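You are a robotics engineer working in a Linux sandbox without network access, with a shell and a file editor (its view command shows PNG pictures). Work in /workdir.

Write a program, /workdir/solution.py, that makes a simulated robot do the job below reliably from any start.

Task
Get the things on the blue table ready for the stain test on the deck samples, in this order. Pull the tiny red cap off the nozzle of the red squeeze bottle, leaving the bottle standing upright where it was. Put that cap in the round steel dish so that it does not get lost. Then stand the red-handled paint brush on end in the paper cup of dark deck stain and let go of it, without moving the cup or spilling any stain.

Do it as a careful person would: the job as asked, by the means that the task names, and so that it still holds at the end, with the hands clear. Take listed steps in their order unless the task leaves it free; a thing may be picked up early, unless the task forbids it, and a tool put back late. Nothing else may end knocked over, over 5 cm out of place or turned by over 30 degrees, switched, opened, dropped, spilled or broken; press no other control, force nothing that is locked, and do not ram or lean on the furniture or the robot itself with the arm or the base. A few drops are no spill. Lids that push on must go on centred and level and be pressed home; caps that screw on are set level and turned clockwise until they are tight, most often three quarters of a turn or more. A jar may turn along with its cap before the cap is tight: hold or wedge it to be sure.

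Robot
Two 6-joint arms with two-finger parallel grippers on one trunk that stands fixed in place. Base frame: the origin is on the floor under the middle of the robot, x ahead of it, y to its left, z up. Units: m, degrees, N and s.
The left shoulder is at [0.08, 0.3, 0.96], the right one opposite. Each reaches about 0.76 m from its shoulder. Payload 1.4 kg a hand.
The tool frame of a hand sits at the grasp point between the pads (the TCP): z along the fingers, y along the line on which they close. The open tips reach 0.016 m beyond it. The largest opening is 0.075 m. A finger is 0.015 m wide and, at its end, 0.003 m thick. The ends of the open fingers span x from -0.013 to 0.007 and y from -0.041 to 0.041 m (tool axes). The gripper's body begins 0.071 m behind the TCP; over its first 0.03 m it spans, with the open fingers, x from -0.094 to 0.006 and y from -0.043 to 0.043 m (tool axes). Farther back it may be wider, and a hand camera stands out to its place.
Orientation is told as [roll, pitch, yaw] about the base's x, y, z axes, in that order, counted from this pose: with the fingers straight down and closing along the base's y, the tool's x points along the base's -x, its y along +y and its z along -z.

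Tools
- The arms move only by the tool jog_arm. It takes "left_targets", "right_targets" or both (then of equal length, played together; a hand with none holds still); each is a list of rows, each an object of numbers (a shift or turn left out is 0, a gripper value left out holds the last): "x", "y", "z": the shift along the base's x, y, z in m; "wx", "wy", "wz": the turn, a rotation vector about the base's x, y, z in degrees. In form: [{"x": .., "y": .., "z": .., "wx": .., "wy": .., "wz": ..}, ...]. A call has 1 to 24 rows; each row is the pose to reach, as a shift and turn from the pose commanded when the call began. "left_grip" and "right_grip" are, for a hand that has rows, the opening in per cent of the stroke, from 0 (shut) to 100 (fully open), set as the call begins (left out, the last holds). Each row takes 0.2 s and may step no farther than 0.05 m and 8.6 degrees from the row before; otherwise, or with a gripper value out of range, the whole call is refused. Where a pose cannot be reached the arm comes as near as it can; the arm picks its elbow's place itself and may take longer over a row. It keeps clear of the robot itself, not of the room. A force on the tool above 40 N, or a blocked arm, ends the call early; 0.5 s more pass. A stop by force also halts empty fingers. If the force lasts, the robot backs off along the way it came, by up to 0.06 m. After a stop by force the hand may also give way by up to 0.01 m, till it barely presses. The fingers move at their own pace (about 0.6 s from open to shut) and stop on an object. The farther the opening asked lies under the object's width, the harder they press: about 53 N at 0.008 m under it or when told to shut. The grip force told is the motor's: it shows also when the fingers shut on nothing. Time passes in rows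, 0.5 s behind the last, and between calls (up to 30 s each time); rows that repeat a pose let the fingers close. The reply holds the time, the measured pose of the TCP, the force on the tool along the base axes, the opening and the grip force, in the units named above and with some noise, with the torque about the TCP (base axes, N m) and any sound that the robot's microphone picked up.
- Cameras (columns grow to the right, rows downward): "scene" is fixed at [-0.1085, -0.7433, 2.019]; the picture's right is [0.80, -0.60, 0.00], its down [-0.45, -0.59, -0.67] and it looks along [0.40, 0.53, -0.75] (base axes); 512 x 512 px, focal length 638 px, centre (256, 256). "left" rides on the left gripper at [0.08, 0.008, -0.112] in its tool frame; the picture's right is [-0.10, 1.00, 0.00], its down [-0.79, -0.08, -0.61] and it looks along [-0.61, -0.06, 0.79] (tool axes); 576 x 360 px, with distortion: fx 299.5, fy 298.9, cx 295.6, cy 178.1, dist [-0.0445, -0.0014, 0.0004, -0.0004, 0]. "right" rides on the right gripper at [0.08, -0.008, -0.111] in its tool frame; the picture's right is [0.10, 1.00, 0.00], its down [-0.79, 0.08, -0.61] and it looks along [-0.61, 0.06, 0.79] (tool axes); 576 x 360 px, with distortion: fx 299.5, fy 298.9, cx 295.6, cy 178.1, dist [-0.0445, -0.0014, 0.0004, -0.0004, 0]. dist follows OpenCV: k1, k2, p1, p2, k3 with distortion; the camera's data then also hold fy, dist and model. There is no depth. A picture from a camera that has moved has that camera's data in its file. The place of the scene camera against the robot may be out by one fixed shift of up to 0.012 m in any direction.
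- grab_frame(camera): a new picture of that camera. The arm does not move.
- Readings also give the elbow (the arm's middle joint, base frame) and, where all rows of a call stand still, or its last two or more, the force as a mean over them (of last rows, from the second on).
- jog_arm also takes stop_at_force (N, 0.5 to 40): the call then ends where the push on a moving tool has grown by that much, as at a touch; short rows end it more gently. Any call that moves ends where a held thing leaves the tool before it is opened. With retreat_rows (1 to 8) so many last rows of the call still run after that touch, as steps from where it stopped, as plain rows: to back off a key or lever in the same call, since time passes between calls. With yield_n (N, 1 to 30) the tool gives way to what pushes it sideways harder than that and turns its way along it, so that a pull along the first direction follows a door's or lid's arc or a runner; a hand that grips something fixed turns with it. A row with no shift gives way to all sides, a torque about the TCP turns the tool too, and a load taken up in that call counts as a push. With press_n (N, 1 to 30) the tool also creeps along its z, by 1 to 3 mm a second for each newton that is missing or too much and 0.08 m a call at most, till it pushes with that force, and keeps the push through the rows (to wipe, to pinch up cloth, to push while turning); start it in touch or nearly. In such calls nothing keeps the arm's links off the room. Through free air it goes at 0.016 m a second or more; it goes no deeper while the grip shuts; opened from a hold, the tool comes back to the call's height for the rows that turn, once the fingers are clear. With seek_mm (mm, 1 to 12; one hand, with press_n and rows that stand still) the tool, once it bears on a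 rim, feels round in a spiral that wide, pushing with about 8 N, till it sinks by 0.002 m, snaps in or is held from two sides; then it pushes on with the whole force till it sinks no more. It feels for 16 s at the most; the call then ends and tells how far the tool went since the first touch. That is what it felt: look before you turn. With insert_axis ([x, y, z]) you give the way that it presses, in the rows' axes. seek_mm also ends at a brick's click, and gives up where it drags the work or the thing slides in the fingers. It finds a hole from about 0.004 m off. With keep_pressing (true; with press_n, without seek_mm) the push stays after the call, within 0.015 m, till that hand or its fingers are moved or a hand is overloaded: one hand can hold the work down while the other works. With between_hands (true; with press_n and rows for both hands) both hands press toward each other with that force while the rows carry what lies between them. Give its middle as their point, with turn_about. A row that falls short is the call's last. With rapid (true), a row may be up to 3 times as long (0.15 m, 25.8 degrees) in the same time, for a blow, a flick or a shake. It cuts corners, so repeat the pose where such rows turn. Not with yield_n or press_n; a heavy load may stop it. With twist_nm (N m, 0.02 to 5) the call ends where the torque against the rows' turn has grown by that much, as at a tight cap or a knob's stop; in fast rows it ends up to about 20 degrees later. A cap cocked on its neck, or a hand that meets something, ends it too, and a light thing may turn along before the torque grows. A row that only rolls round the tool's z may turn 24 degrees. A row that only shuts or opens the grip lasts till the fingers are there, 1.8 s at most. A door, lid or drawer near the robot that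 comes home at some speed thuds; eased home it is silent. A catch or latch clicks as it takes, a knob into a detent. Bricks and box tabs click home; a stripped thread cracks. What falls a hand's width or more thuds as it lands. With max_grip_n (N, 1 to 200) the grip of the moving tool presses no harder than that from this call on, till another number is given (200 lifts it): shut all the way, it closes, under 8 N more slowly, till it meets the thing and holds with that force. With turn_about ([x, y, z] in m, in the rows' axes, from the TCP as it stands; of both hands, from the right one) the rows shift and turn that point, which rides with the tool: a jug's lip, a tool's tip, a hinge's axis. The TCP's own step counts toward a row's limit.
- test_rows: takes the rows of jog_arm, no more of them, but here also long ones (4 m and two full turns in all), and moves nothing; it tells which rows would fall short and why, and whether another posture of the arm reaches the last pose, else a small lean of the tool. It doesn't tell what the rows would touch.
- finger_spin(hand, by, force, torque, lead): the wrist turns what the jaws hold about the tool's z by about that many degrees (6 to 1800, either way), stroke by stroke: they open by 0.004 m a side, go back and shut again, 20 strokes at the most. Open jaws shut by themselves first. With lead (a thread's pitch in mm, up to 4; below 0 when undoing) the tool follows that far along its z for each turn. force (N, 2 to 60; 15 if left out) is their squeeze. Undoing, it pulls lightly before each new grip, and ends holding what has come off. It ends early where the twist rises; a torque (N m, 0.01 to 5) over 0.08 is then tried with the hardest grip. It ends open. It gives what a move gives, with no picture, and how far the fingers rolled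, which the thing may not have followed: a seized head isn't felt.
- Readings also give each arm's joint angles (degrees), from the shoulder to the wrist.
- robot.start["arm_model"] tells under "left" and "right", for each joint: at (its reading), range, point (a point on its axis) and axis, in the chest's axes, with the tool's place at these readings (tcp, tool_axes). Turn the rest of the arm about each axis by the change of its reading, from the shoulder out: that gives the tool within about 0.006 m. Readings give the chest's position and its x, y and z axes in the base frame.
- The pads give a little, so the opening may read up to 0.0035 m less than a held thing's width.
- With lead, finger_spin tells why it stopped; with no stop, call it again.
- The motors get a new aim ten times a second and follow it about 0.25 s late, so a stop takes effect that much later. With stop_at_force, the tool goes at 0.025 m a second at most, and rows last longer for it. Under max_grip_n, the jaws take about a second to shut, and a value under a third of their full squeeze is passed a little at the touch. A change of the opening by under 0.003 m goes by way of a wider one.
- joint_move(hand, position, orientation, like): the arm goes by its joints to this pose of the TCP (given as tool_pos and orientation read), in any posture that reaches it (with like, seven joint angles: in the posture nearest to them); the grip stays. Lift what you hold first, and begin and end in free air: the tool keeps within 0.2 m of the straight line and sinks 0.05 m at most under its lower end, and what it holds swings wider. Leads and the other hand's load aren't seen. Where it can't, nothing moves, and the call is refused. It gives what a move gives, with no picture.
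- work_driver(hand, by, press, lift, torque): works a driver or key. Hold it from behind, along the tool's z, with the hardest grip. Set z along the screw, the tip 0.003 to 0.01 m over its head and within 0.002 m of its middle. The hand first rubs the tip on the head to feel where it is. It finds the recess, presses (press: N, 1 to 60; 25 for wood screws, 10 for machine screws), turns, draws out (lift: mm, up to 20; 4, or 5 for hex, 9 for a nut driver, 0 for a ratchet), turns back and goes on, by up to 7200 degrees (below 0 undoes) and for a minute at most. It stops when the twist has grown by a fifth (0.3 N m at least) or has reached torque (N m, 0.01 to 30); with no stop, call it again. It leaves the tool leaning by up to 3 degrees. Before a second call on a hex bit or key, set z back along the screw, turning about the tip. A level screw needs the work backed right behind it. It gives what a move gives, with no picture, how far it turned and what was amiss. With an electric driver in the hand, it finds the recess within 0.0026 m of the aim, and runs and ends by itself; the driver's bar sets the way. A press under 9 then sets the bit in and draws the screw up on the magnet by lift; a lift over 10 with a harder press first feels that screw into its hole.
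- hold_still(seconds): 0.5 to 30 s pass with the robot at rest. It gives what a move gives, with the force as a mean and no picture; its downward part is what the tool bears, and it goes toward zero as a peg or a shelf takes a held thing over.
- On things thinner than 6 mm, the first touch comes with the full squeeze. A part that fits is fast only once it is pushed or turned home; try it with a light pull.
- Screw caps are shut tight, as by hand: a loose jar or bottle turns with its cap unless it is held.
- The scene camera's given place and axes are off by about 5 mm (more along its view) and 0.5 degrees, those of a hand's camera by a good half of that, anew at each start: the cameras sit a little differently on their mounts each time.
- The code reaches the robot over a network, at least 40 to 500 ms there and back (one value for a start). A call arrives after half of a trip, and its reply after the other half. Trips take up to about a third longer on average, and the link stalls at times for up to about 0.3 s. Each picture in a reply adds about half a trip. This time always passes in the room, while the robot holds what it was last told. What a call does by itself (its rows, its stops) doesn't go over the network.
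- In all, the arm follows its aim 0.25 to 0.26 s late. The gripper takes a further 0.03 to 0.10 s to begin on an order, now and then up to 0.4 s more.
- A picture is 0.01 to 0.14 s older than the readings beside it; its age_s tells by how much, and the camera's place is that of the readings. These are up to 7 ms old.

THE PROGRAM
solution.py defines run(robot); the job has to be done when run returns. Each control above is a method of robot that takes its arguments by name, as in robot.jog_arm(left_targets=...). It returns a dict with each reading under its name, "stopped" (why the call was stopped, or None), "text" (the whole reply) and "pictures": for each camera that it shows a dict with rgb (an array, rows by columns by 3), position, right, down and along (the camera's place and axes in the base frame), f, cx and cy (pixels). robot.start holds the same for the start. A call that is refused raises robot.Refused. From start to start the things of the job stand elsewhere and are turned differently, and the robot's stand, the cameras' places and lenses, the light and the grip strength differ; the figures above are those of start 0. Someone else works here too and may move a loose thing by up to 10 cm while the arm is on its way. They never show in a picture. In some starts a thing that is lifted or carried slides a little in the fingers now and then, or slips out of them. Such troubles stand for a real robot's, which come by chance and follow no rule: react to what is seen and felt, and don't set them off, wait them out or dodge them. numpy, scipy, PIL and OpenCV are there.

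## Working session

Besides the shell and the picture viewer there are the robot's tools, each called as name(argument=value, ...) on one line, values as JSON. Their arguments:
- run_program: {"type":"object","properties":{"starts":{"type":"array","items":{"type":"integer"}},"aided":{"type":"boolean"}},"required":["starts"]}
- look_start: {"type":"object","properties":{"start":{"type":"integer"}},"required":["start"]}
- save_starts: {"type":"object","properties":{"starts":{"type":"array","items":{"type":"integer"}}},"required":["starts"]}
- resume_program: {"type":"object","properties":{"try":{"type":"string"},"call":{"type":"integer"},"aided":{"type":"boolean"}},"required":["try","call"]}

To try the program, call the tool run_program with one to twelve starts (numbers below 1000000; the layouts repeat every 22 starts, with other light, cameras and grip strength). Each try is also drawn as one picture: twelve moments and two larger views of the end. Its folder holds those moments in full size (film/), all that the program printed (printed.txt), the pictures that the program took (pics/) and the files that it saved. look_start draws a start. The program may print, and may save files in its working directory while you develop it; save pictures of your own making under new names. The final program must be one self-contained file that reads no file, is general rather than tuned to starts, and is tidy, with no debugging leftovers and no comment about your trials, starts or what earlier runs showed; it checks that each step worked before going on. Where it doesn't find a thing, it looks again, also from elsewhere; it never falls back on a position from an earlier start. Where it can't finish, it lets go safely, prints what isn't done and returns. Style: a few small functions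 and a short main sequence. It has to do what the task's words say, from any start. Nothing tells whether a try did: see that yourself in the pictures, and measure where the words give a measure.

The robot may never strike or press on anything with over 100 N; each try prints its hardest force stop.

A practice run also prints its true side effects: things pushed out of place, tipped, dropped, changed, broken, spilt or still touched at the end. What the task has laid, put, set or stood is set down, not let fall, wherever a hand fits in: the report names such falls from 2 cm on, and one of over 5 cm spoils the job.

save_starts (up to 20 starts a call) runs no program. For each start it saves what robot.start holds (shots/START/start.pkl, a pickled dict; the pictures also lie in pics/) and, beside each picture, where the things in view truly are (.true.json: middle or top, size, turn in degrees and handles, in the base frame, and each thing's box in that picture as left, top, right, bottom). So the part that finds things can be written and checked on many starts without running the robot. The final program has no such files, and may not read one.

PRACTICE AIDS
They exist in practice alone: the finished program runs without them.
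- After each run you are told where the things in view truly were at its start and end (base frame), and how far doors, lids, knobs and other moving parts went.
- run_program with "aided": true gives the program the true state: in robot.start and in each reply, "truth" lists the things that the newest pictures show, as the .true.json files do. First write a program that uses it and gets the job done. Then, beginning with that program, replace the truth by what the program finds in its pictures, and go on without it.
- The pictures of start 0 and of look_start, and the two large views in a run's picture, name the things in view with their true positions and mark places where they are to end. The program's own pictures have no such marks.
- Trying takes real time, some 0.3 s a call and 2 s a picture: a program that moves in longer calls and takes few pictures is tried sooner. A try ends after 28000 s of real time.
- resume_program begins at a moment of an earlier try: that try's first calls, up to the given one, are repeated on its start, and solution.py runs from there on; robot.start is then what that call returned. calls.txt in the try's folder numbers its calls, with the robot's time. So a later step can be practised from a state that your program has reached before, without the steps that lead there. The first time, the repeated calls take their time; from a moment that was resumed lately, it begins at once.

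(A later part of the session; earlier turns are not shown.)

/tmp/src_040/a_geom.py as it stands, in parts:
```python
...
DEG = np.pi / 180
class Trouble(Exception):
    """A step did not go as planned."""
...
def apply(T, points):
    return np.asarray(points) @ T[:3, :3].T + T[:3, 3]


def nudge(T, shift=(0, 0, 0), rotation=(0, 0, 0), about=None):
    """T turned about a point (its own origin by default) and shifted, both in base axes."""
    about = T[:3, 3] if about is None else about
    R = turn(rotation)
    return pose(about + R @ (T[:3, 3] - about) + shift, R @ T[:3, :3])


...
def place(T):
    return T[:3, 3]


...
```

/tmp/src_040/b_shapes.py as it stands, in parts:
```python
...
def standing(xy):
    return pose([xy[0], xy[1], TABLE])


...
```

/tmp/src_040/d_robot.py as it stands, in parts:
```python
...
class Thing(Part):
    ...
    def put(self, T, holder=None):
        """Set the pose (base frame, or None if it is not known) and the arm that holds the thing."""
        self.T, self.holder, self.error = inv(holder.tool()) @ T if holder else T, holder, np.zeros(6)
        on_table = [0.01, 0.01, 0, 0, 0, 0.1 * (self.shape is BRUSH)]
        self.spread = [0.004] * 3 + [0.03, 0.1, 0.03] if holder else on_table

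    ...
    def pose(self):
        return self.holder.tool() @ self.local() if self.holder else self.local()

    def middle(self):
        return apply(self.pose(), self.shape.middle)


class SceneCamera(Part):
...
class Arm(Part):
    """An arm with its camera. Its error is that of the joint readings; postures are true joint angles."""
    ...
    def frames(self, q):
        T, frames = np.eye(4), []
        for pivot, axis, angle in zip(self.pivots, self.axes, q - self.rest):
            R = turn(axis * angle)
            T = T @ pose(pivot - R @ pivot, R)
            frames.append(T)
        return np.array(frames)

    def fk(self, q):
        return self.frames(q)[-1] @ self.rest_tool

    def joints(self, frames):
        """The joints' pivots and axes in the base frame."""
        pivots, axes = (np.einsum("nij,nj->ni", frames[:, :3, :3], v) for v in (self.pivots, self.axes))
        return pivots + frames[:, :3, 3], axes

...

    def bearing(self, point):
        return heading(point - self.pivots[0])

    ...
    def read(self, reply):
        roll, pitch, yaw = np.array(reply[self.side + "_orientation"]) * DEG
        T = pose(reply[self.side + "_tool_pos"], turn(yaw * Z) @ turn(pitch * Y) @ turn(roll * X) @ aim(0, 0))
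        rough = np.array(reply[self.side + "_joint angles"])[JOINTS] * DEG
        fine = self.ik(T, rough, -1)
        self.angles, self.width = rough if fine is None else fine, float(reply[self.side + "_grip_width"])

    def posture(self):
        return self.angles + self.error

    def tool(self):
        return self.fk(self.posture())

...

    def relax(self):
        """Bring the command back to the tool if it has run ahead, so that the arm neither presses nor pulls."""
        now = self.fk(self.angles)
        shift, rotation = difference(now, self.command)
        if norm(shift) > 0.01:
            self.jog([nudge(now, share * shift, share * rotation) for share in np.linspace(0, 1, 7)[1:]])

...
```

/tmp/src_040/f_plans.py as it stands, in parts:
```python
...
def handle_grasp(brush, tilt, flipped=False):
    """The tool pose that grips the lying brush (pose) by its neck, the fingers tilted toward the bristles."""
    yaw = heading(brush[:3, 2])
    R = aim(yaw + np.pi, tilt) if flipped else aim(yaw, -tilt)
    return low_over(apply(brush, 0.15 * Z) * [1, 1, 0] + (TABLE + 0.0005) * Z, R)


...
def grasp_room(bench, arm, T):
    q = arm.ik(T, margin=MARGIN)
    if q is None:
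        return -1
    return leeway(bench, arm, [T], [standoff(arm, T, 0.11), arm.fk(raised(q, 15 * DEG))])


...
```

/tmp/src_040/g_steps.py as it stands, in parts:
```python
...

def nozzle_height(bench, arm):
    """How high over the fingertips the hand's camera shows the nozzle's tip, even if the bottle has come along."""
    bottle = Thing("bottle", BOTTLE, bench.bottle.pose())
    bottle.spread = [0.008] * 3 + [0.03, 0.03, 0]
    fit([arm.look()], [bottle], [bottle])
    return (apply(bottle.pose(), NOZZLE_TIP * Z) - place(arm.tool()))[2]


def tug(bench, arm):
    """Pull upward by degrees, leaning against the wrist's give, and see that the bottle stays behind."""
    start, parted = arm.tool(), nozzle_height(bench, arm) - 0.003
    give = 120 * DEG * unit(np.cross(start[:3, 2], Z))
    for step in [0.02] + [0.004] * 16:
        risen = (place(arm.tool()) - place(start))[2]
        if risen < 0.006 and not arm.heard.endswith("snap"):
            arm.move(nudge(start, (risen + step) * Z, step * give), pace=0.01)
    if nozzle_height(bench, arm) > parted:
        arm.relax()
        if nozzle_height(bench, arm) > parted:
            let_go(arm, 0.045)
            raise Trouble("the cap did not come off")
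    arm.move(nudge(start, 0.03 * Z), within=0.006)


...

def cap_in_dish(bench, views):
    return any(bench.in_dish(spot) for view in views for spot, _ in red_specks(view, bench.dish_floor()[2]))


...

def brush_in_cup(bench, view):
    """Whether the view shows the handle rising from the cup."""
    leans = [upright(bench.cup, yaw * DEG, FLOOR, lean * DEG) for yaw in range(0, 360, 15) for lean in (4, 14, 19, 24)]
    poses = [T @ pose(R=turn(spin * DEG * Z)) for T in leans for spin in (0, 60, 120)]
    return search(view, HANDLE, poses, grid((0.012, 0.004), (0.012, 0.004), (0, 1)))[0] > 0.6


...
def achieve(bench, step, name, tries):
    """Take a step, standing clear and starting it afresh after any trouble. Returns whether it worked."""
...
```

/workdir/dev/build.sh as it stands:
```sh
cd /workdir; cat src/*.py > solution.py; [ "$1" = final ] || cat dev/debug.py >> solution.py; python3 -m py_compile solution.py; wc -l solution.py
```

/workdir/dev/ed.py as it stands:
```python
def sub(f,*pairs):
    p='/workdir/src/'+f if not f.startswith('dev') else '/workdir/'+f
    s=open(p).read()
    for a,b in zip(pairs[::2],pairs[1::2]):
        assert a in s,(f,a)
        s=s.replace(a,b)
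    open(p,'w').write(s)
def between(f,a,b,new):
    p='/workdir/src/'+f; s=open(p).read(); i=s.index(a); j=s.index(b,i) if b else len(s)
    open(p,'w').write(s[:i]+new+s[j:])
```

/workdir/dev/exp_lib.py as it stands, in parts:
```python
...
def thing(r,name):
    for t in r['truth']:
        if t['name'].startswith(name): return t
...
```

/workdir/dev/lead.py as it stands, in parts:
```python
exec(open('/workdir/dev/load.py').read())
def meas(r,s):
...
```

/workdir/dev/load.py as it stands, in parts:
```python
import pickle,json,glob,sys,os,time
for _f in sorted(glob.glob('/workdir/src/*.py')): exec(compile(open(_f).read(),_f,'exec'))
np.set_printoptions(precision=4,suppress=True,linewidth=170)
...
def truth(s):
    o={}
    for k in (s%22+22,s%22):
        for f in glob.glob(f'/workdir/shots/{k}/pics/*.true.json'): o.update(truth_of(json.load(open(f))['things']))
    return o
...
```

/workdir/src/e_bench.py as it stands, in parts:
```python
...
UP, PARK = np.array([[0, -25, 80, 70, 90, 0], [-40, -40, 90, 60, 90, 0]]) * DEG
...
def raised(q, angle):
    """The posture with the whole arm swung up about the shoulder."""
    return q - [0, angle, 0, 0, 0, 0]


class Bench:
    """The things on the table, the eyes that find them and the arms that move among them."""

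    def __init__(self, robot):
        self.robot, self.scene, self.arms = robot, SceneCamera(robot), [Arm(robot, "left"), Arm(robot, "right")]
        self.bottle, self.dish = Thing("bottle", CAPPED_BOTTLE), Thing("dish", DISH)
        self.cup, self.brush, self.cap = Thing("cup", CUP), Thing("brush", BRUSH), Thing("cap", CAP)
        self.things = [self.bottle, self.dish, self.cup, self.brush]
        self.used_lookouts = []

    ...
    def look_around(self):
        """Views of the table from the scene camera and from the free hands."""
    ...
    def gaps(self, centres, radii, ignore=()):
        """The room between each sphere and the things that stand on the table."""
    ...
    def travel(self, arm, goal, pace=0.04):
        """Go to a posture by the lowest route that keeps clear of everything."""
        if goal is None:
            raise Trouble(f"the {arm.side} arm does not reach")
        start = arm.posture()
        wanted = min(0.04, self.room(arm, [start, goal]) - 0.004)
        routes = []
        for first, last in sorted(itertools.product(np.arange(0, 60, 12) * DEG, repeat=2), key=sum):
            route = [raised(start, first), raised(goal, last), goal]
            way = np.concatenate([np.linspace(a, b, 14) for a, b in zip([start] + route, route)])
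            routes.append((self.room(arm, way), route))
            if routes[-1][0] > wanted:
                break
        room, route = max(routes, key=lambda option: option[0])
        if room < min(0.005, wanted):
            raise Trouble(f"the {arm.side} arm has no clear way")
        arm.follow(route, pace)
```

View /workdir/dev/s.jpg

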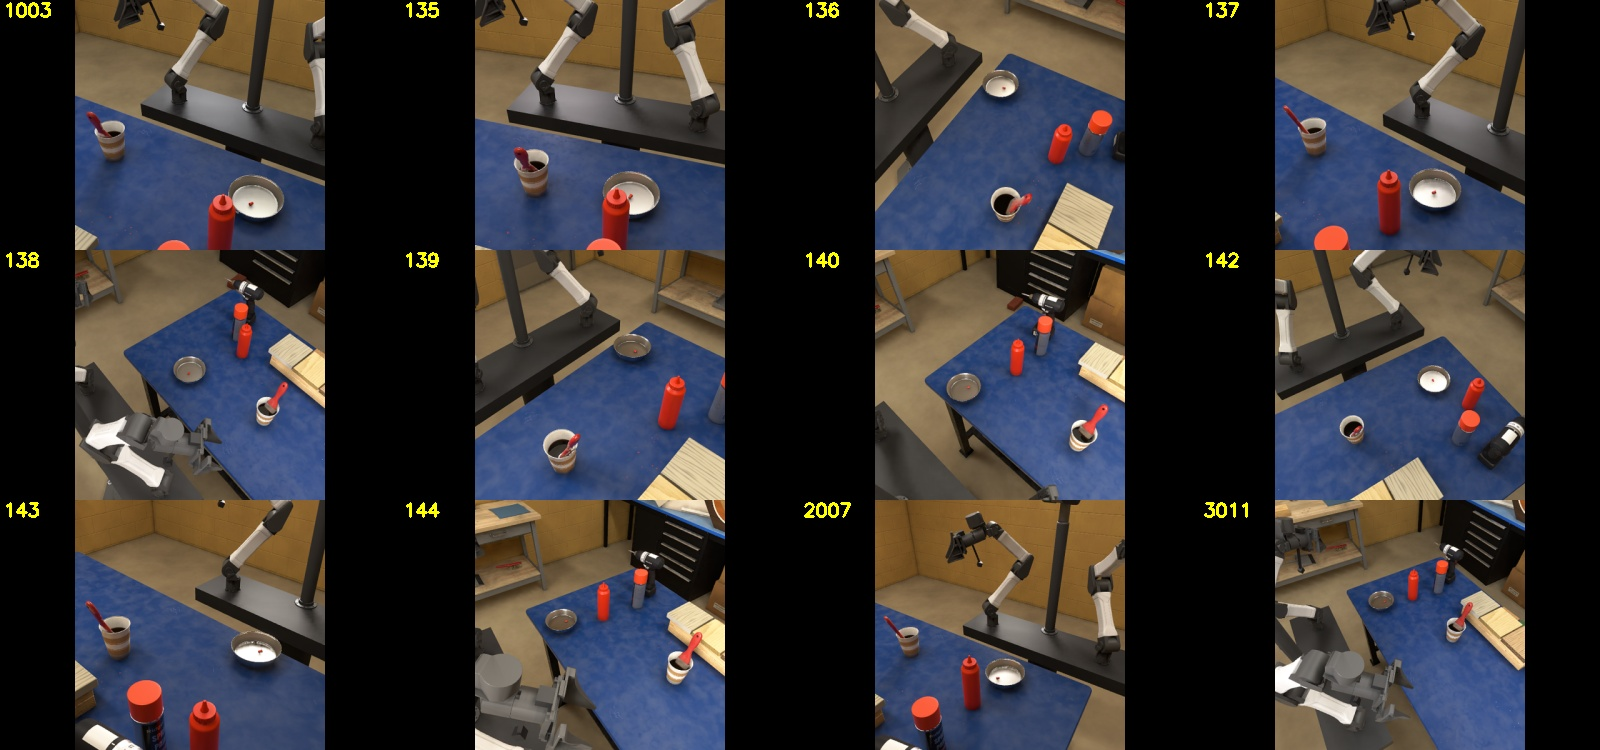

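```bash
cd /workdir; cat > /tmp/e.py <<'EOF'
import sys; sys.path.insert(0,'/workdir/dev')
from ed import *
sub('d_robot.py','''    def bearing(self, point):
''','''    def overhang(self, q):
        """How far the wrist stands out from the first joint's axis; the tool cannot be steered across that axis."""
        pivots, axes = self.joints(self.frames(q))
        return (pivots[4] - pivots[0]) @ np.cross(axes[1], Z)

    def bearing(self, point):
''',
'''    def relax(self):
''','''    def pull(self, distance):
        """Run the command upward, shared among the joints so that the force on the tool is straight up."""
        pivots, axes = self.joints(self.frames(self.posture()))
        levers = np.cross(axes, place(self.tool()) - pivots)[:, 2]
        self.follow([self.posture() + distance * levers / (levers @ levers)], 0.01)

    def relax(self):
''')
sub('e_bench.py','''class Bench:
''','''def raisings(arm, q):
    """The posture, and the same raised by steps for as long as the wrist stays in front of the shoulder."""
    return [q] + [up for up in (raised(q, angle * DEG) for angle in range(8, 60, 8)) if arm.overhang(up) > 0.08]


class Bench:
''')
between('e_bench.py','        routes = []\n',None,'''        vias = itertools.product(raisings(arm, start), raisings(arm, goal))
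        routes = []
        for via in sorted(vias, key=lambda via: sorted((place(arm.fk(q))[2] for q in via), reverse=True)):
            route = [*via, goal]
            way = np.concatenate([np.linspace(a, b, 14) for a, b in zip([start] + route, route)])
            routes.append((self.room(arm, way), route))
            if routes[-1][0] > wanted:
                break
        room, route = max(routes, key=lambda option: option[0])
        if room < min(0.005, wanted):
            raise Trouble(f"the {arm.side} arm has no clear way")
        arm.follow(route, pace)
        arm.command = arm.fk(arm.angles)  # in free air the two agree, even if a row has fallen short


''')
between('g_steps.py','def tug(','    if nozzle_height(bench, arm) > parted:','''def tug(bench, arm):
    """Pull upward by degrees and see that the bottle stays behind; if it does not, let go."""
    start, parted = arm.tool(), nozzle_height(bench, arm) - 0.003
    try:
        for distance in [0.02] + [0.004] * 16:
            if (place(arm.tool()) - place(start))[2] < 0.006 and not arm.heard.endswith("snap"):
                arm.pull(distance)
    except Trouble:
        if not arm.load:
            raise
''')
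EOF
python3 /tmp/e.py
cat > dev/tsim.py <<'EOF'
# kinematic mock of the whole job: tsim.py SRC N_RANDOM
import sys,glob,multiprocessing as mp
src=sys.argv[1]
exec(open('/workdir/dev/load.py').read().replace('/workdir/src',src))
class Rb:
    class Refused(Exception): pass
    def __init__(s,k): s.start=start(k)
def over(a,q):
    p,x=a.joints(a.frames(q)); return (p[4]-p[0])@np.cross(x[1],Z)
def one(job):
    k,seed=job; rng=np.random.default_rng(seed*100+k); st=dict(over=1,high=0,room=1,rows=0,cap=0)
    b=Bench(Rb(k)); tr=truth(k)
    for t in b.things: t.put(tr.get(t.name,standing((.6,-.3))))
    for a in b.arms: a.angles=PARK.copy()
    def follow(s,postures,pace=.04):
        for u,v in zip([s.posture()]+postures,postures):
            way=np.linspace(u,v,8); st['rows']+=norm(place(s.fk(u))-place(s.fk(v)))
            st['over']=min(st['over'],*(over(s,q) for q in way))
            if s.load: n='high' if s.load is b.brush else 'cap'; st[n]=max(st[n],*(place(s.fk(q))[2] for q in way))
            if sys._getframe(1).f_code.co_name=='travel': st['room']=min(st['room'],b.room(s,way))
        s.angles=postures[-1]-s.error
    def grip(s,w,f=0): s.width=w or (0.007 if f else 0.024)
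    Arm.follow,Arm.grip,Arm.relax,Arm.calibrate,Arm.look=follow,grip,lambda s:0,lambda s:0,lambda s,**k:None
    SceneCamera.look=lambda s:None
    moved=[seed>0]
    def watch(s,thing,arm,**k):
        if thing is b.brush and moved[0]:
            watch.n=getattr(watch,'n',0)+1
            if watch.n==1+seed%2:
                moved[0]=False
                for _ in range(100):
                    ang=rng.uniform(0,7); T=nudge(thing.pose(),rng.uniform(.03,.1)*np.array([np.cos(ang),np.sin(ang),0]),rng.normal(0,.1)*Z,thing.middle())
                    pts=apply(T,np.linspace(0,.22,9)[:,None]*Z)
                    if b.gaps(pts,.03).min()>0.005 and pts[:,0].min()>.31: break
                thing.put(T); raise Trouble('moved')
        return [None,None]
    Bench.watch,Bench.refresh,Bench.locate=watch,lambda s:[],lambda *a:True
    g=globals(); g['nozzle_height']=lambda b,a:-place(a.tool())[2]; g['cap_in_dish']=lambda *a:True; g['brush_in_cup']=lambda *a:True
    msgs=[]; g['print']=lambda m:msgs.append(m)
    b.look_around()
    ok=all(achieve(b,s,'',3) for s in ((stand_brush,) if seed else (pull_cap,put_cap_in_dish,stand_brush))) and achieve(b,stand_clear,'',1)
    del g['print']
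    return k,seed,ok,{a:round(float(v),3) for a,v in st.items()},[m for m in msgs if 'moved' not in m]
jobs=[(k,s) for s in range(int(sys.argv[2])+1) for k in range(22) if k!=9]
with mp.Pool() as P: R=P.map(one,jobs,1)
for r in R:
    if not r[2] or r[4] or r[3]['over']<.06 or r[3]['room']<.012: print(r)
for n in R[0][3]: print(n,np.percentile([r[3][n] for r in R if r[3][n]],[0,10,50,90,100]))
print(sum(r[2] for r in R),len(R))
EOF
nproc; time python3 dev/tsim.py /tmp/src_040 4 2>&1 | tail -40; time python3 dev/tsim.py /workdir/src 4 2>&1 | tail -30
```

```text
2
(20, 4, False, {'over': 0.082, 'high': 0.0, 'room': 0.054, 'rows': 2.707, 'cap': 0.0}, ['Could not yet : no way to reach the brush.', 'Could not yet : no way to reach the brush.'])
over [0.082 0.082 0.082 0.082 0.082]
high [1.273 1.282 1.301 1.355 1.367]
room [0.014 0.028 0.028 0.028 0.054]
rows [2.707  5.273  5.876  7.4866 7.816 ]
cap [1.151 1.152 1.153 1.153 1.153]
104 105
(20, 4, False, {'over': 0.082, 'high': 0.0, 'room': 0.054, 'rows': 2.707, 'cap': 0.0}, ['Could not yet : no way to reach the brush.', 'Could not yet : no way to reach the brush.'])
over [0.082 0.082 0.082 0.082 0.082]
high [1.188  1.191  1.206  1.2332 1.251 ]
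room [0.014 0.025 0.028 0.028 0.054]
rows [2.707  5.206  5.794  7.4138 7.887 ]
cap [1.151 1.152 1.153 1.153 1.153]
104 105
real	4m0.497s
user	7m55.059s
sys	0m0.513s

real	4m2.665s
user	7m59.488s
sys	0m0.504s
```

```bash
cd /workdir; cat > /tmp/t.py <<'EOF'
import sys
src=sys.argv[1]
exec(open('/workdir/dev/load.py').read().replace('/workdir/src',src))
class Rb:
    def __init__(s,k): s.start=start(k)
b=Bench(Rb(3)); tr=truth(3)
for t in b.things: t.put(tr[t.name])
b.arms[0].angles=PARK.copy(); a=b.arms[1]; a.width=.055
for dq in (-2,-1,0,1,2):
    a.angles=np.array([37.6,36.6+dq,60.8,70.1,86.4,-31.2])*DEG
    Arm.follow=lambda s,r,p: print(dq,round(b.room(a,[a.angles]),3),[(q/DEG).round(0).tolist() for q in r])
    b.travel(a,PARK)
EOF
python3 /tmp/t.py /tmp/src_040; python3 /tmp/t.py /workdir/src; cat > /tmp/t2.py <<'EOF'
exec(open('/workdir/dev/load.py').read())
class Rb:
    def __init__(s,k): s.start=start(k)
k,seed=20,4; rng=np.random.default_rng(seed*100+k)
b=Bench(Rb(k)); tr=truth(k)
for t in b.things: t.put(tr[t.name])
for a in b.arms: a.angles=PARK.copy()
thing=b.brush
for _ in range(100):
    ang=rng.uniform(0,7); T=nudge(thing.pose(),rng.uniform(.03,.1)*np.array([np.cos(ang),np.sin(ang),0]),rng.normal(0,.1)*Z,thing.middle())
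    pts=apply(T,np.linspace(0,.22,9)[:,None]*Z)
    if b.gaps(pts,.03).min()>0.005 and pts[:,0].min()>.31: break
print(pts[[0,-1]],b.gaps(pts,0), {t.name:place(t.pose()) for t in b.things})
for arm in b.arms:
  for fl in (False,True):
    print(arm.side,fl,[round(float(grasp_room(b,arm,handle_grasp(T,t*DEG,fl))),3) for t in (-45,-30,-15,0,15,30,45)])
EOF
python3 /tmp/t2.py
```

```text
-2 0.053 [[38.0, 35.0, 61.0, 70.0, 86.0, -31.0], [-40.0, -52.0, 90.0, 60.0, 90.0, 0.0], [-40.0, -40.0, 90.0, 60.0, 90.0, 0.0]]
-1 0.046 [[38.0, 24.0, 61.0, 70.0, 86.0, -31.0], [-40.0, -40.0, 90.0, 60.0, 90.0, 0.0], [-40.0, -40.0, 90.0, 60.0, 90.0, 0.0]]
0 0.039 [[38.0, 25.0, 61.0, 70.0, 86.0, -31.0], [-40.0, -40.0, 90.0, 60.0, 90.0, 0.0], [-40.0, -40.0, 90.0, 60.0, 90.0, 0.0]]
1 0.032 [[38.0, 38.0, 61.0, 70.0, 86.0, -31.0], [-40.0, -52.0, 90.0, 60.0, 90.0, 0.0], [-40.0, -40.0, 90.0, 60.0, 90.0, 0.0]]
2 0.024 [[38.0, 39.0, 61.0, 70.0, 86.0, -31.0], [-40.0, -52.0, 90.0, 60.0, 90.0, 0.0], [-40.0, -40.0, 90.0, 60.0, 90.0, 0.0]]
-2 0.053 [[38.0, 27.0, 61.0, 70.0, 86.0, -31.0], [-40.0, -40.0, 90.0, 60.0, 90.0, 0.0], [-40.0, -40.0, 90.0, 60.0, 90.0, 0.0]]
-1 0.046 [[38.0, 28.0, 61.0, 70.0, 86.0, -31.0], [-40.0, -40.0, 90.0, 60.0, 90.0, 0.0], [-40.0, -40.0, 90.0, 60.0, 90.0, 0.0]]
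0 0.039 [[38.0, 29.0, 61.0, 70.0, 86.0, -31.0], [-40.0, -40.0, 90.0, 60.0, 90.0, 0.0], [-40.0, -40.0, 90.0, 60.0, 90.0, 0.0]]
1 0.032 [[38.0, 30.0, 61.0, 70.0, 86.0, -31.0], [-40.0, -40.0, 90.0, 60.0, 90.0, 0.0], [-40.0, -40.0, 90.0, 60.0, 90.0, 0.0]]
2 0.024 [[38.0, 31.0, 61.0, 70.0, 86.0, -31.0], [-40.0, -40.0, 90.0, 60.0, 90.0, 0.0], [-40.0, -40.0, 90.0, 60.0, 90.0, 0.0]]
[[ 0.4241 -0.0725  0.908 ]
 [ 0.6383 -0.123   0.908 ]] [0.1191 0.0962 0.0753 0.0575 0.0447 0.0392 0.0425 0.0536 0.0704] {'bottle': array([0.672, 0.127, 0.9  ]), 'dish': array([0.521, 0.153, 0.9  ]), 'cup': array([ 0.542, -0.187,  0.9  ]), 'brush': array([ 0.3573, -0.0193,  0.908 ])}
left False [-1.0, -1.0, -1.0, -1.0, -1.0, -1.0, -1.0]
left True [-1.0, -1.0, -1.0, -1.0, -1.0, -1.0, -1.0]
right False [-0.015, -0.018, -1.0, -1.0, -1.0, -1.0, -1.0]
right True [-1.0, -1.0, -1.0, -1.0, -1.0, -1.0, -1.0]
```

```bash
cd /workdir && sh dev/build.sh final && wc -l solution.py && awk 'length>120' solution.py && python3 -c "import ast;ast.parse(open('solution.py').read())" && ls runs | tail -5
```

```text
1205 solution.py
1205 solution.py
050_start135
051_start143
052_start143
053_start2007
054_start128
```

```bash
cd /workdir && sed -n 1,330p solution.py
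```

```text
"""Uncap the squeeze bottle, put the cap in the dish, stand the brush in the cup of stain.

The arms' readings are off by several degrees, so every grasp and every placement is steered by
fitting the outlines of the known things to the camera pictures. Poses are 4x4 matrices.
"""
import itertools

import cv2
import numpy as np
from numpy.linalg import inv, norm
from scipy.optimize import least_squares

TABLE = 0.9
X, Y, Z = np.eye(3)
DEG = np.pi / 180


class Trouble(Exception):
    """A step did not go as planned."""


# ---------------------------------------------------------------- geometry

def turn(vector):
    return cv2.Rodrigues(np.asarray(vector, float))[0]


def turn_vector(R):
    return cv2.Rodrigues(np.ascontiguousarray(R))[0].ravel()


def pose(p=(0, 0, 0), R=np.eye(3)):
    T = np.eye(4)
    T[:3, :3], T[:3, 3] = R, p
    return T


def apply(T, points):
    return np.asarray(points) @ T[:3, :3].T + T[:3, 3]


def nudge(T, shift=(0, 0, 0), rotation=(0, 0, 0), about=None):
    """T turned about a point (its own origin by default) and shifted, both in base axes."""
    about = T[:3, 3] if about is None else about
    R = turn(rotation)
    return pose(about + R @ (T[:3, 3] - about) + shift, R @ T[:3, :3])


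def difference(T, start):
    """The shift and the rotation (base axes) that lead from the pose start to T."""
    return T[:3, 3] - start[:3, 3], turn_vector(T[:3, :3] @ start[:3, :3].T)


def unit(v):
    return v / np.maximum(norm(v, axis=-1, keepdims=True), 1e-9)


def place(T):
    return T[:3, 3]


def heading(v):
    return np.arctan2(v[1], v[0])


def aim(yaw, pitch):
    """Tool axes with the fingers raised from straight down by pitch, toward the heading yaw."""
    return turn(yaw * Z) @ turn(-pitch * Y) @ np.diag([-1.0, 1, -1])


# ---------------------------------------------------------------- the things

class Shape:
    """Rings of points stacked along z (m), the colour of each stretch, and a ring where the colour changes."""

    def __init__(self, rings, colours, seam=None):
        fine, self.colours = [rings[0]], []
        for low, high, colour in zip(rings, rings[1:], colours):
            steps = int(abs(high[0, 2] - low[0, 2]) / 0.008) + 1
            fine += list(np.linspace(low, high, steps + 1)[1:])
            self.colours += [colour] * steps
        self.rings = np.array(fine)
        self.middle = self.rings.mean((0, 1))
        self.radius, self.height = self.rings[..., 1].max(), self.rings[..., 2].max()
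        self.seam = seam and self.colours.index(seam)


def oval_shape(rows, squareness=2, seam=None):
    """Rows of z, half width (y) and half thickness (x) in mm, and the colour from there on."""
    angle = np.arange(40) * np.pi / 20
    c, s = (np.sign(v) * np.abs(v) ** (2 / squareness) for v in (np.cos(angle), np.sin(angle)))
    rings = [np.stack([thick * c, wide * s, z + 0 * c], -1) / 1000 for z, wide, thick, _ in rows]
    return Shape(rings, [row[3] for row in rows], seam)


def round_shape(profile, colour):
    return oval_shape([(z, r, r, colour) for z, r in profile])


def finger_shape(side):
    sections = [(16, 5.8, -7, 2.8), (-15.4, 9, -28.9, 5.7), (-45, 9, -47.8, 18)]
    rings = [np.array([[low, 0, z], [high, 0, z], [low, side * thick, z], [high, side * 2.8, z]]) / 1000
             for z, low, high, thick in sections]
    return Shape(rings, ["dull"] * 2)


FINGERS = {side: finger_shape(side) for side in (-1, 1)}
BOTTLE_PROFILE = [(0, 24.5), (4, 28.5), (162, 28.5), (165.6, 28.1), (171, 23.8), (174, 20), (174.1, 21.5),
                  (188.5, 21.3), (189.5, 20.7), (189.6, 7.2), (213.1, 2.4)]
CAP_PROFILE = [(0, 4.3), (1.9, 4.3), (2, 4), (11.4, 3.2)]
NOZZLE_TIP = BOTTLE_PROFILE[-1][0] / 1000
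BOTTLE = round_shape(BOTTLE_PROFILE, "red")
CAPPED_BOTTLE = round_shape(BOTTLE_PROFILE + [(213.2 + z, r) for z, r in CAP_PROFILE], "red")
CAP = round_shape(CAP_PROFILE, "red")
DISH = round_shape([(39.6, 75), (41.6, 75)], "warm")
CUP = round_shape([(0, 30.5), (107.5, 43.3), (108.5, 45.2), (111.5, 45.2)], "warm")
HEAD_PROFILE = [(0, 25, 5, "dark"), (5, 26.5, 7.5, "dark"), (58, 26, 9, "warm")]
HANDLE_PROFILE = [(z, wide, thick, "red") for z, wide, thick in [
    (92.6, 25.9, 8), (93, 23, 6.6), (105, 21.3, 6), (112, 19, 6), (124, 13.4, 5.8), (132, 10.6, 5.4), (142, 9.5, 5.3),
    (154, 10.7, 5.4), (180, 14.6, 6.1), (192, 15, 6), (207, 13.5, 5.8), (214, 11.6, 5.4), (219, 7.2, 4.1),
    (222, 1.4, 1.7)]]
BRUSH = oval_shape(HEAD_PROFILE + HANDLE_PROFILE, 3, seam="red")
HANDLE = oval_shape(HANDLE_PROFILE, 3)


def standing(xy):
    return pose([xy[0], xy[1], TABLE])


def lying(xy, yaw):
    """Pose of the brush flat on the table, its middle at xy and its bristles toward yaw."""
    R = turn(yaw * Z) @ turn(-90 * DEG * Y)
    return pose(np.array([xy[0], xy[1], TABLE + 0.008]) - 0.111 * R[:, 2], R)


# ---------------------------------------------------------------- seeing

def ramp(values, low, high):
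    return np.clip((values - low) / (high - low), 0, 1)


class Part:
    """Something whose pose has an error for the fits to find; spread is how large that may be."""

    def __init__(self, spread):
        self.error, self.spread = np.zeros(6), np.array(spread, float)

    def corrected(self, T):
        return nudge(T, self.error[:3], self.error[3:])


class View(Part):
    """An undistorted picture with its colour maps, taken by an eye (the scene camera or an arm)."""

    def __init__(self, picture, eye=None):
        super().__init__([0.0007] * 3 + [0.1 * DEG] * 3)
        self.eye = eye
        self.T = pose(picture["position"], np.array([picture[k] for k in ("right", "down", "along")]).T)
        self.f = np.array([picture["f"], picture.get("fy", picture["f"])])
        self.centre = np.array([picture["cx"], picture["cy"]])
        self.rgb = np.asarray(picture["rgb"], np.float32)
        if "dist" in picture:
            K = np.array([[self.f[0], 0, self.centre[0]], [0, self.f[1], self.centre[1]], [0, 0, 1]])
            self.rgb = cv2.undistort(self.rgb, K, np.array(picture["dist"], float))
        self.size = np.array(self.rgb.shape[1::-1])
        self.clear = np.pad(np.ones(self.size[::-1] - 6, np.uint8), 3)
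        smooth = cv2.GaussianBlur(self.rgb, (0, 0), 0.6)
        self.tone = np.sqrt(smooth / 255)
        r, g, b = smooth.transpose(2, 0, 1)
        red = ramp((r - g - np.abs(g - b)) / (r + 20), 0.1, 0.4)
        warm = ramp((r - b) / (r + b + 20), -0.25, 0) * (1 - red)
        self.maps = {"red": red, "warm": warm, "dark": warm * (1 - ramp(r, 110, 190)),
                     "dull": 1 - ramp(np.abs(r - b), 25, 70)}

    def camera(self):
        return self.corrected(self.eye.camera(self))

    def project(self, points):
        """Pixels of points given in the camera's frame."""
        return points[..., :2] / np.maximum(points[..., 2:], 0.01) * self.f + self.centre

    def hide(self, points):
        """Leave out the part of the picture that these points (camera frame) enclose."""
        hull = cv2.convexHull(np.rint(self.project(points)).astype(np.int32))
        cv2.fillConvexPoly(self.clear, hull, 0)

    def shows(self, pixels):
        at = np.clip(np.rint(pixels), 0, self.size - 1).astype(int)
        return self.clear[at[..., 1], at[..., 0]] > 0

    def sample(self, colours, pixels):
        """For each row of pixels, how much they look like that row's colour."""
        values = np.zeros(pixels.shape[:-1])
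        for colour in set(colours):
            rows = colours == colour
            values[rows] = lookup(self.maps[colour], pixels[rows])
        return values

    def edge(self, colours, inner, outer):
        """How much these pairs of pixels look like the inside and outside of a thing of that colour."""
        step = norm(lookup(self.tone, inner) - lookup(self.tone, outer), axis=-1)
        return self.sample(colours, inner) * (1 - 0.6 * self.sample(colours, outer)) * step / (step + 0.08) * 1.3


def lookup(image, pixels):
    if not pixels.size:
        return np.zeros(pixels.shape[:-1] + image.shape[2:])
    return cv2.remap(image, pixels.astype(np.float32), None, cv2.INTER_LINEAR, borderMode=cv2.BORDER_REPLICATE)


def outline(view, shape, T):
    """Edge points (own frame), their outward normals, lengths and colours for a shape at T (camera frame)."""
    seen = apply(T, shape.rings)
    pixels = np.clip(view.project(seen), -3000, 3000).astype(np.float32)
    covered = np.zeros((1024, 1024), np.uint8)
    origin = np.maximum(pixels.min((0, 1)), -100) - 4
    zoom = 1000 / max((np.minimum(pixels.max((0, 1)), view.size + 100) - origin).max() + 4, 100)
    starts, ends, colours = [], [], []
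    for i, colour in enumerate(shape.colours):
        if seen[i:i + 2, :, 2].min() > 0.03:
            flat = pixels[i:i + 2].reshape(-1, 2)
            hull = cv2.convexHull(flat, returnPoints=False).ravel()
            cv2.fillConvexPoly(covered, np.rint((flat[hull] - origin) * zoom).astype(np.int32), 1)
            corners = shape.rings[i:i + 2].reshape(-1, 3)[hull]
            starts += list(corners)
            ends += list(np.roll(corners, -1, 0))
            colours += [colour] * len(hull)
    count = len(starts)
    if shape.seam:
        ring = seen[shape.seam]
        facing = (unit(ring - ring.mean(0)) * unit(ring)).sum(1) < -0.1
        corners = shape.rings[shape.seam]
        starts += list(np.roll(corners, -1, 0)[facing])
        ends += list(corners[facing])
        colours += [shape.colours[shape.seam]] * facing.sum()
    starts, ends = np.reshape(starts, (-1, 3)), np.reshape(ends, (-1, 3))
    points = (starts + ends) / 2
    along = view.project(apply(T, ends)) - view.project(apply(T, starts))
    normals = unit(along[:, ::-1] * [1, -1])
    at = np.clip(np.rint((view.project(apply(T, points)) - origin) * zoom + 2 * normals), 0, 1023).astype(int)
    keep = (covered[at[:, 1], at[:, 0]] == 0) | (np.arange(len(points)) >= count)
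    return points[keep], normals[keep], norm(along, axis=1)[keep], np.array(colours)[keep]


def enough(lengths):
    """The length of outline (pixels) that has to be in view to tell a thing by."""
    return max(min(0.7 * lengths.sum(), 300), 1)


def match_edges(view, shape, T, reach):
    """Where the picture has the shape's edges: points, normals, found pixels, weights, share found."""
    points, normals, lengths, colours = outline(view, shape, T)
    pixels, needed = view.project(apply(T, points)), enough(lengths)
    keep = view.shows(pixels + 4 * normals) & view.shows(pixels - 4 * normals)
    points, normals, lengths, colours, pixels = (a[keep] for a in (points, normals, lengths, colours, pixels))
    steps = np.arange(-reach - 2, reach + 2.1, 0.5)
    lines = pixels[:, None] + steps[:, None] * normals[:, None]
    drop = view.edge(colours, lines[:, :-8], lines[:, 8:])
    best = (drop * (1 - 0.4 * (steps[4:-4] / reach) ** 2)).argmax(1)
    rows = np.arange(len(points))
    window = best[:, None] + np.arange(9)
    rgb = lookup(view.rgb, lines[rows[:, None], window])
    slope = np.maximum((np.diff(rgb, axis=1) * (rgb[:, -1:] - rgb[:, :1])).sum(-1), 0) ** 2 + 1e-6
    offset = (slope * (steps[window[:, 1:]] - 0.25)).sum(1) / slope.sum(1)
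    strength = ramp(drop[rows, best], 0.2, 0.5)
    share = (strength * lengths * (np.abs(offset) < 1.6)).sum() / max(lengths.sum(), needed)
    return points, normals, pixels + offset[:, None] * normals, np.sqrt(strength * np.minimum(lengths, 12) / 4), share


def scan(view, shape, T, shifts):
    """How well the shape's outline fits the picture at T moved by each of the shifts (camera frame)."""
    points, normals, lengths, colours = outline(view, shape, T)
    near = (np.abs(view.project(apply(T, points)) - view.size / 2) < view.size / 2 + 30).all(1)
    needed, lengths = enough(lengths), lengths * near
    if lengths.sum() < 20:
        return np.zeros(len(shifts))
    picks = np.searchsorted(np.cumsum(lengths), (np.arange(70) + 0.5) / 70 * lengths.sum())
    seen = apply(T, points[picks])[:, None] + shifts
    pixels = view.project(seen)
    margin = normals[picks, None] * np.clip(0.004 * view.f[0] / np.maximum(seen[..., 2:], 0.01), 2, 10)
    visible = view.shows(pixels)
    edges = view.edge(colours[picks], pixels - margin, pixels + margin)
    return (edges * visible).sum(0) / np.maximum(visible.sum(0), 70 * needed / lengths.sum())


def search(view, shape, poses, spots):
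    """The best of the poses, moved to the best of the spots, and its score."""
    to_camera = inv(view.camera())
    picks = np.linspace(0, len(shape.colours) - 1, 8).astype(int)
    best = 0, None
    for T in poses:
        axis = apply(T, shape.rings[picks].mean(1))
        pixels = view.project(apply(to_camera, axis[:, None] + spots))
        visible = view.shows(pixels)
        match = (view.sample(np.array(shape.colours)[picks], pixels) * visible).sum(0)
        likely = spots[match > 0.55 * np.maximum(visible.sum(0), 1)]
        tiles = np.floor(likely[:, :2] / 0.06) @ [1, 100]
        for tile in set(tiles):
            group = likely[tiles == tile]
            middle = group.mean(0)
            scores = scan(view, shape, to_camera @ nudge(T, middle), (group - middle) @ to_camera[:3, :3].T)
            if scores.max() > best[0]:
                best = scores.max(), nudge(T, group[scores.argmax()])
    return best


def red_specks(view, height):
    """Places at that height where the view shows something as red and as small as the cap.

    Each comes with the share of its surroundings that is bare table.
    """
    count, labels, stats, centres = cv2.connectedComponentsWithStats((view.maps["red"] > 0.4) * view.clear)
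    camera, angles = view.camera(), np.arange(0, 360, 15) * DEG
    circle = np.c_[np.cos(angles), np.sin(angles)]
    specks = []
    for i in range(1, count):
        ray = camera[:3, :3] @ np.r_[(centres[i] - view.centre) / view.f, 1]
        depth = (height - camera[2, 3]) / min(ray[2], -1e-6)
        if stats[i, 4] > 5 and 30e-6 < stats[i, 4] * depth ** 2 / view.f.prod() / norm(ray) < 220e-6:
            r, g, b = view.rgb[labels == i].T
            around = lookup(view.rgb, centres[i] + 0.016 / depth * view.f * circle[None])[0]
            if ((r - np.maximum(g, b)) / (r + 10)).max() > 0.48:
                specks.append((place(camera) + depth * ray, (around[:, 2] > 1.2 * around[:, 0]).mean()))
    return specks


def grid(*spans):
    """All combinations of the values from -half to half in the given steps, one (half, step) an axis."""
    axes = [np.arange(-round(half / step), round(half / step) + 1) * step for half, step in spans]
    return np.array(list(itertools.product(*axes)))
```

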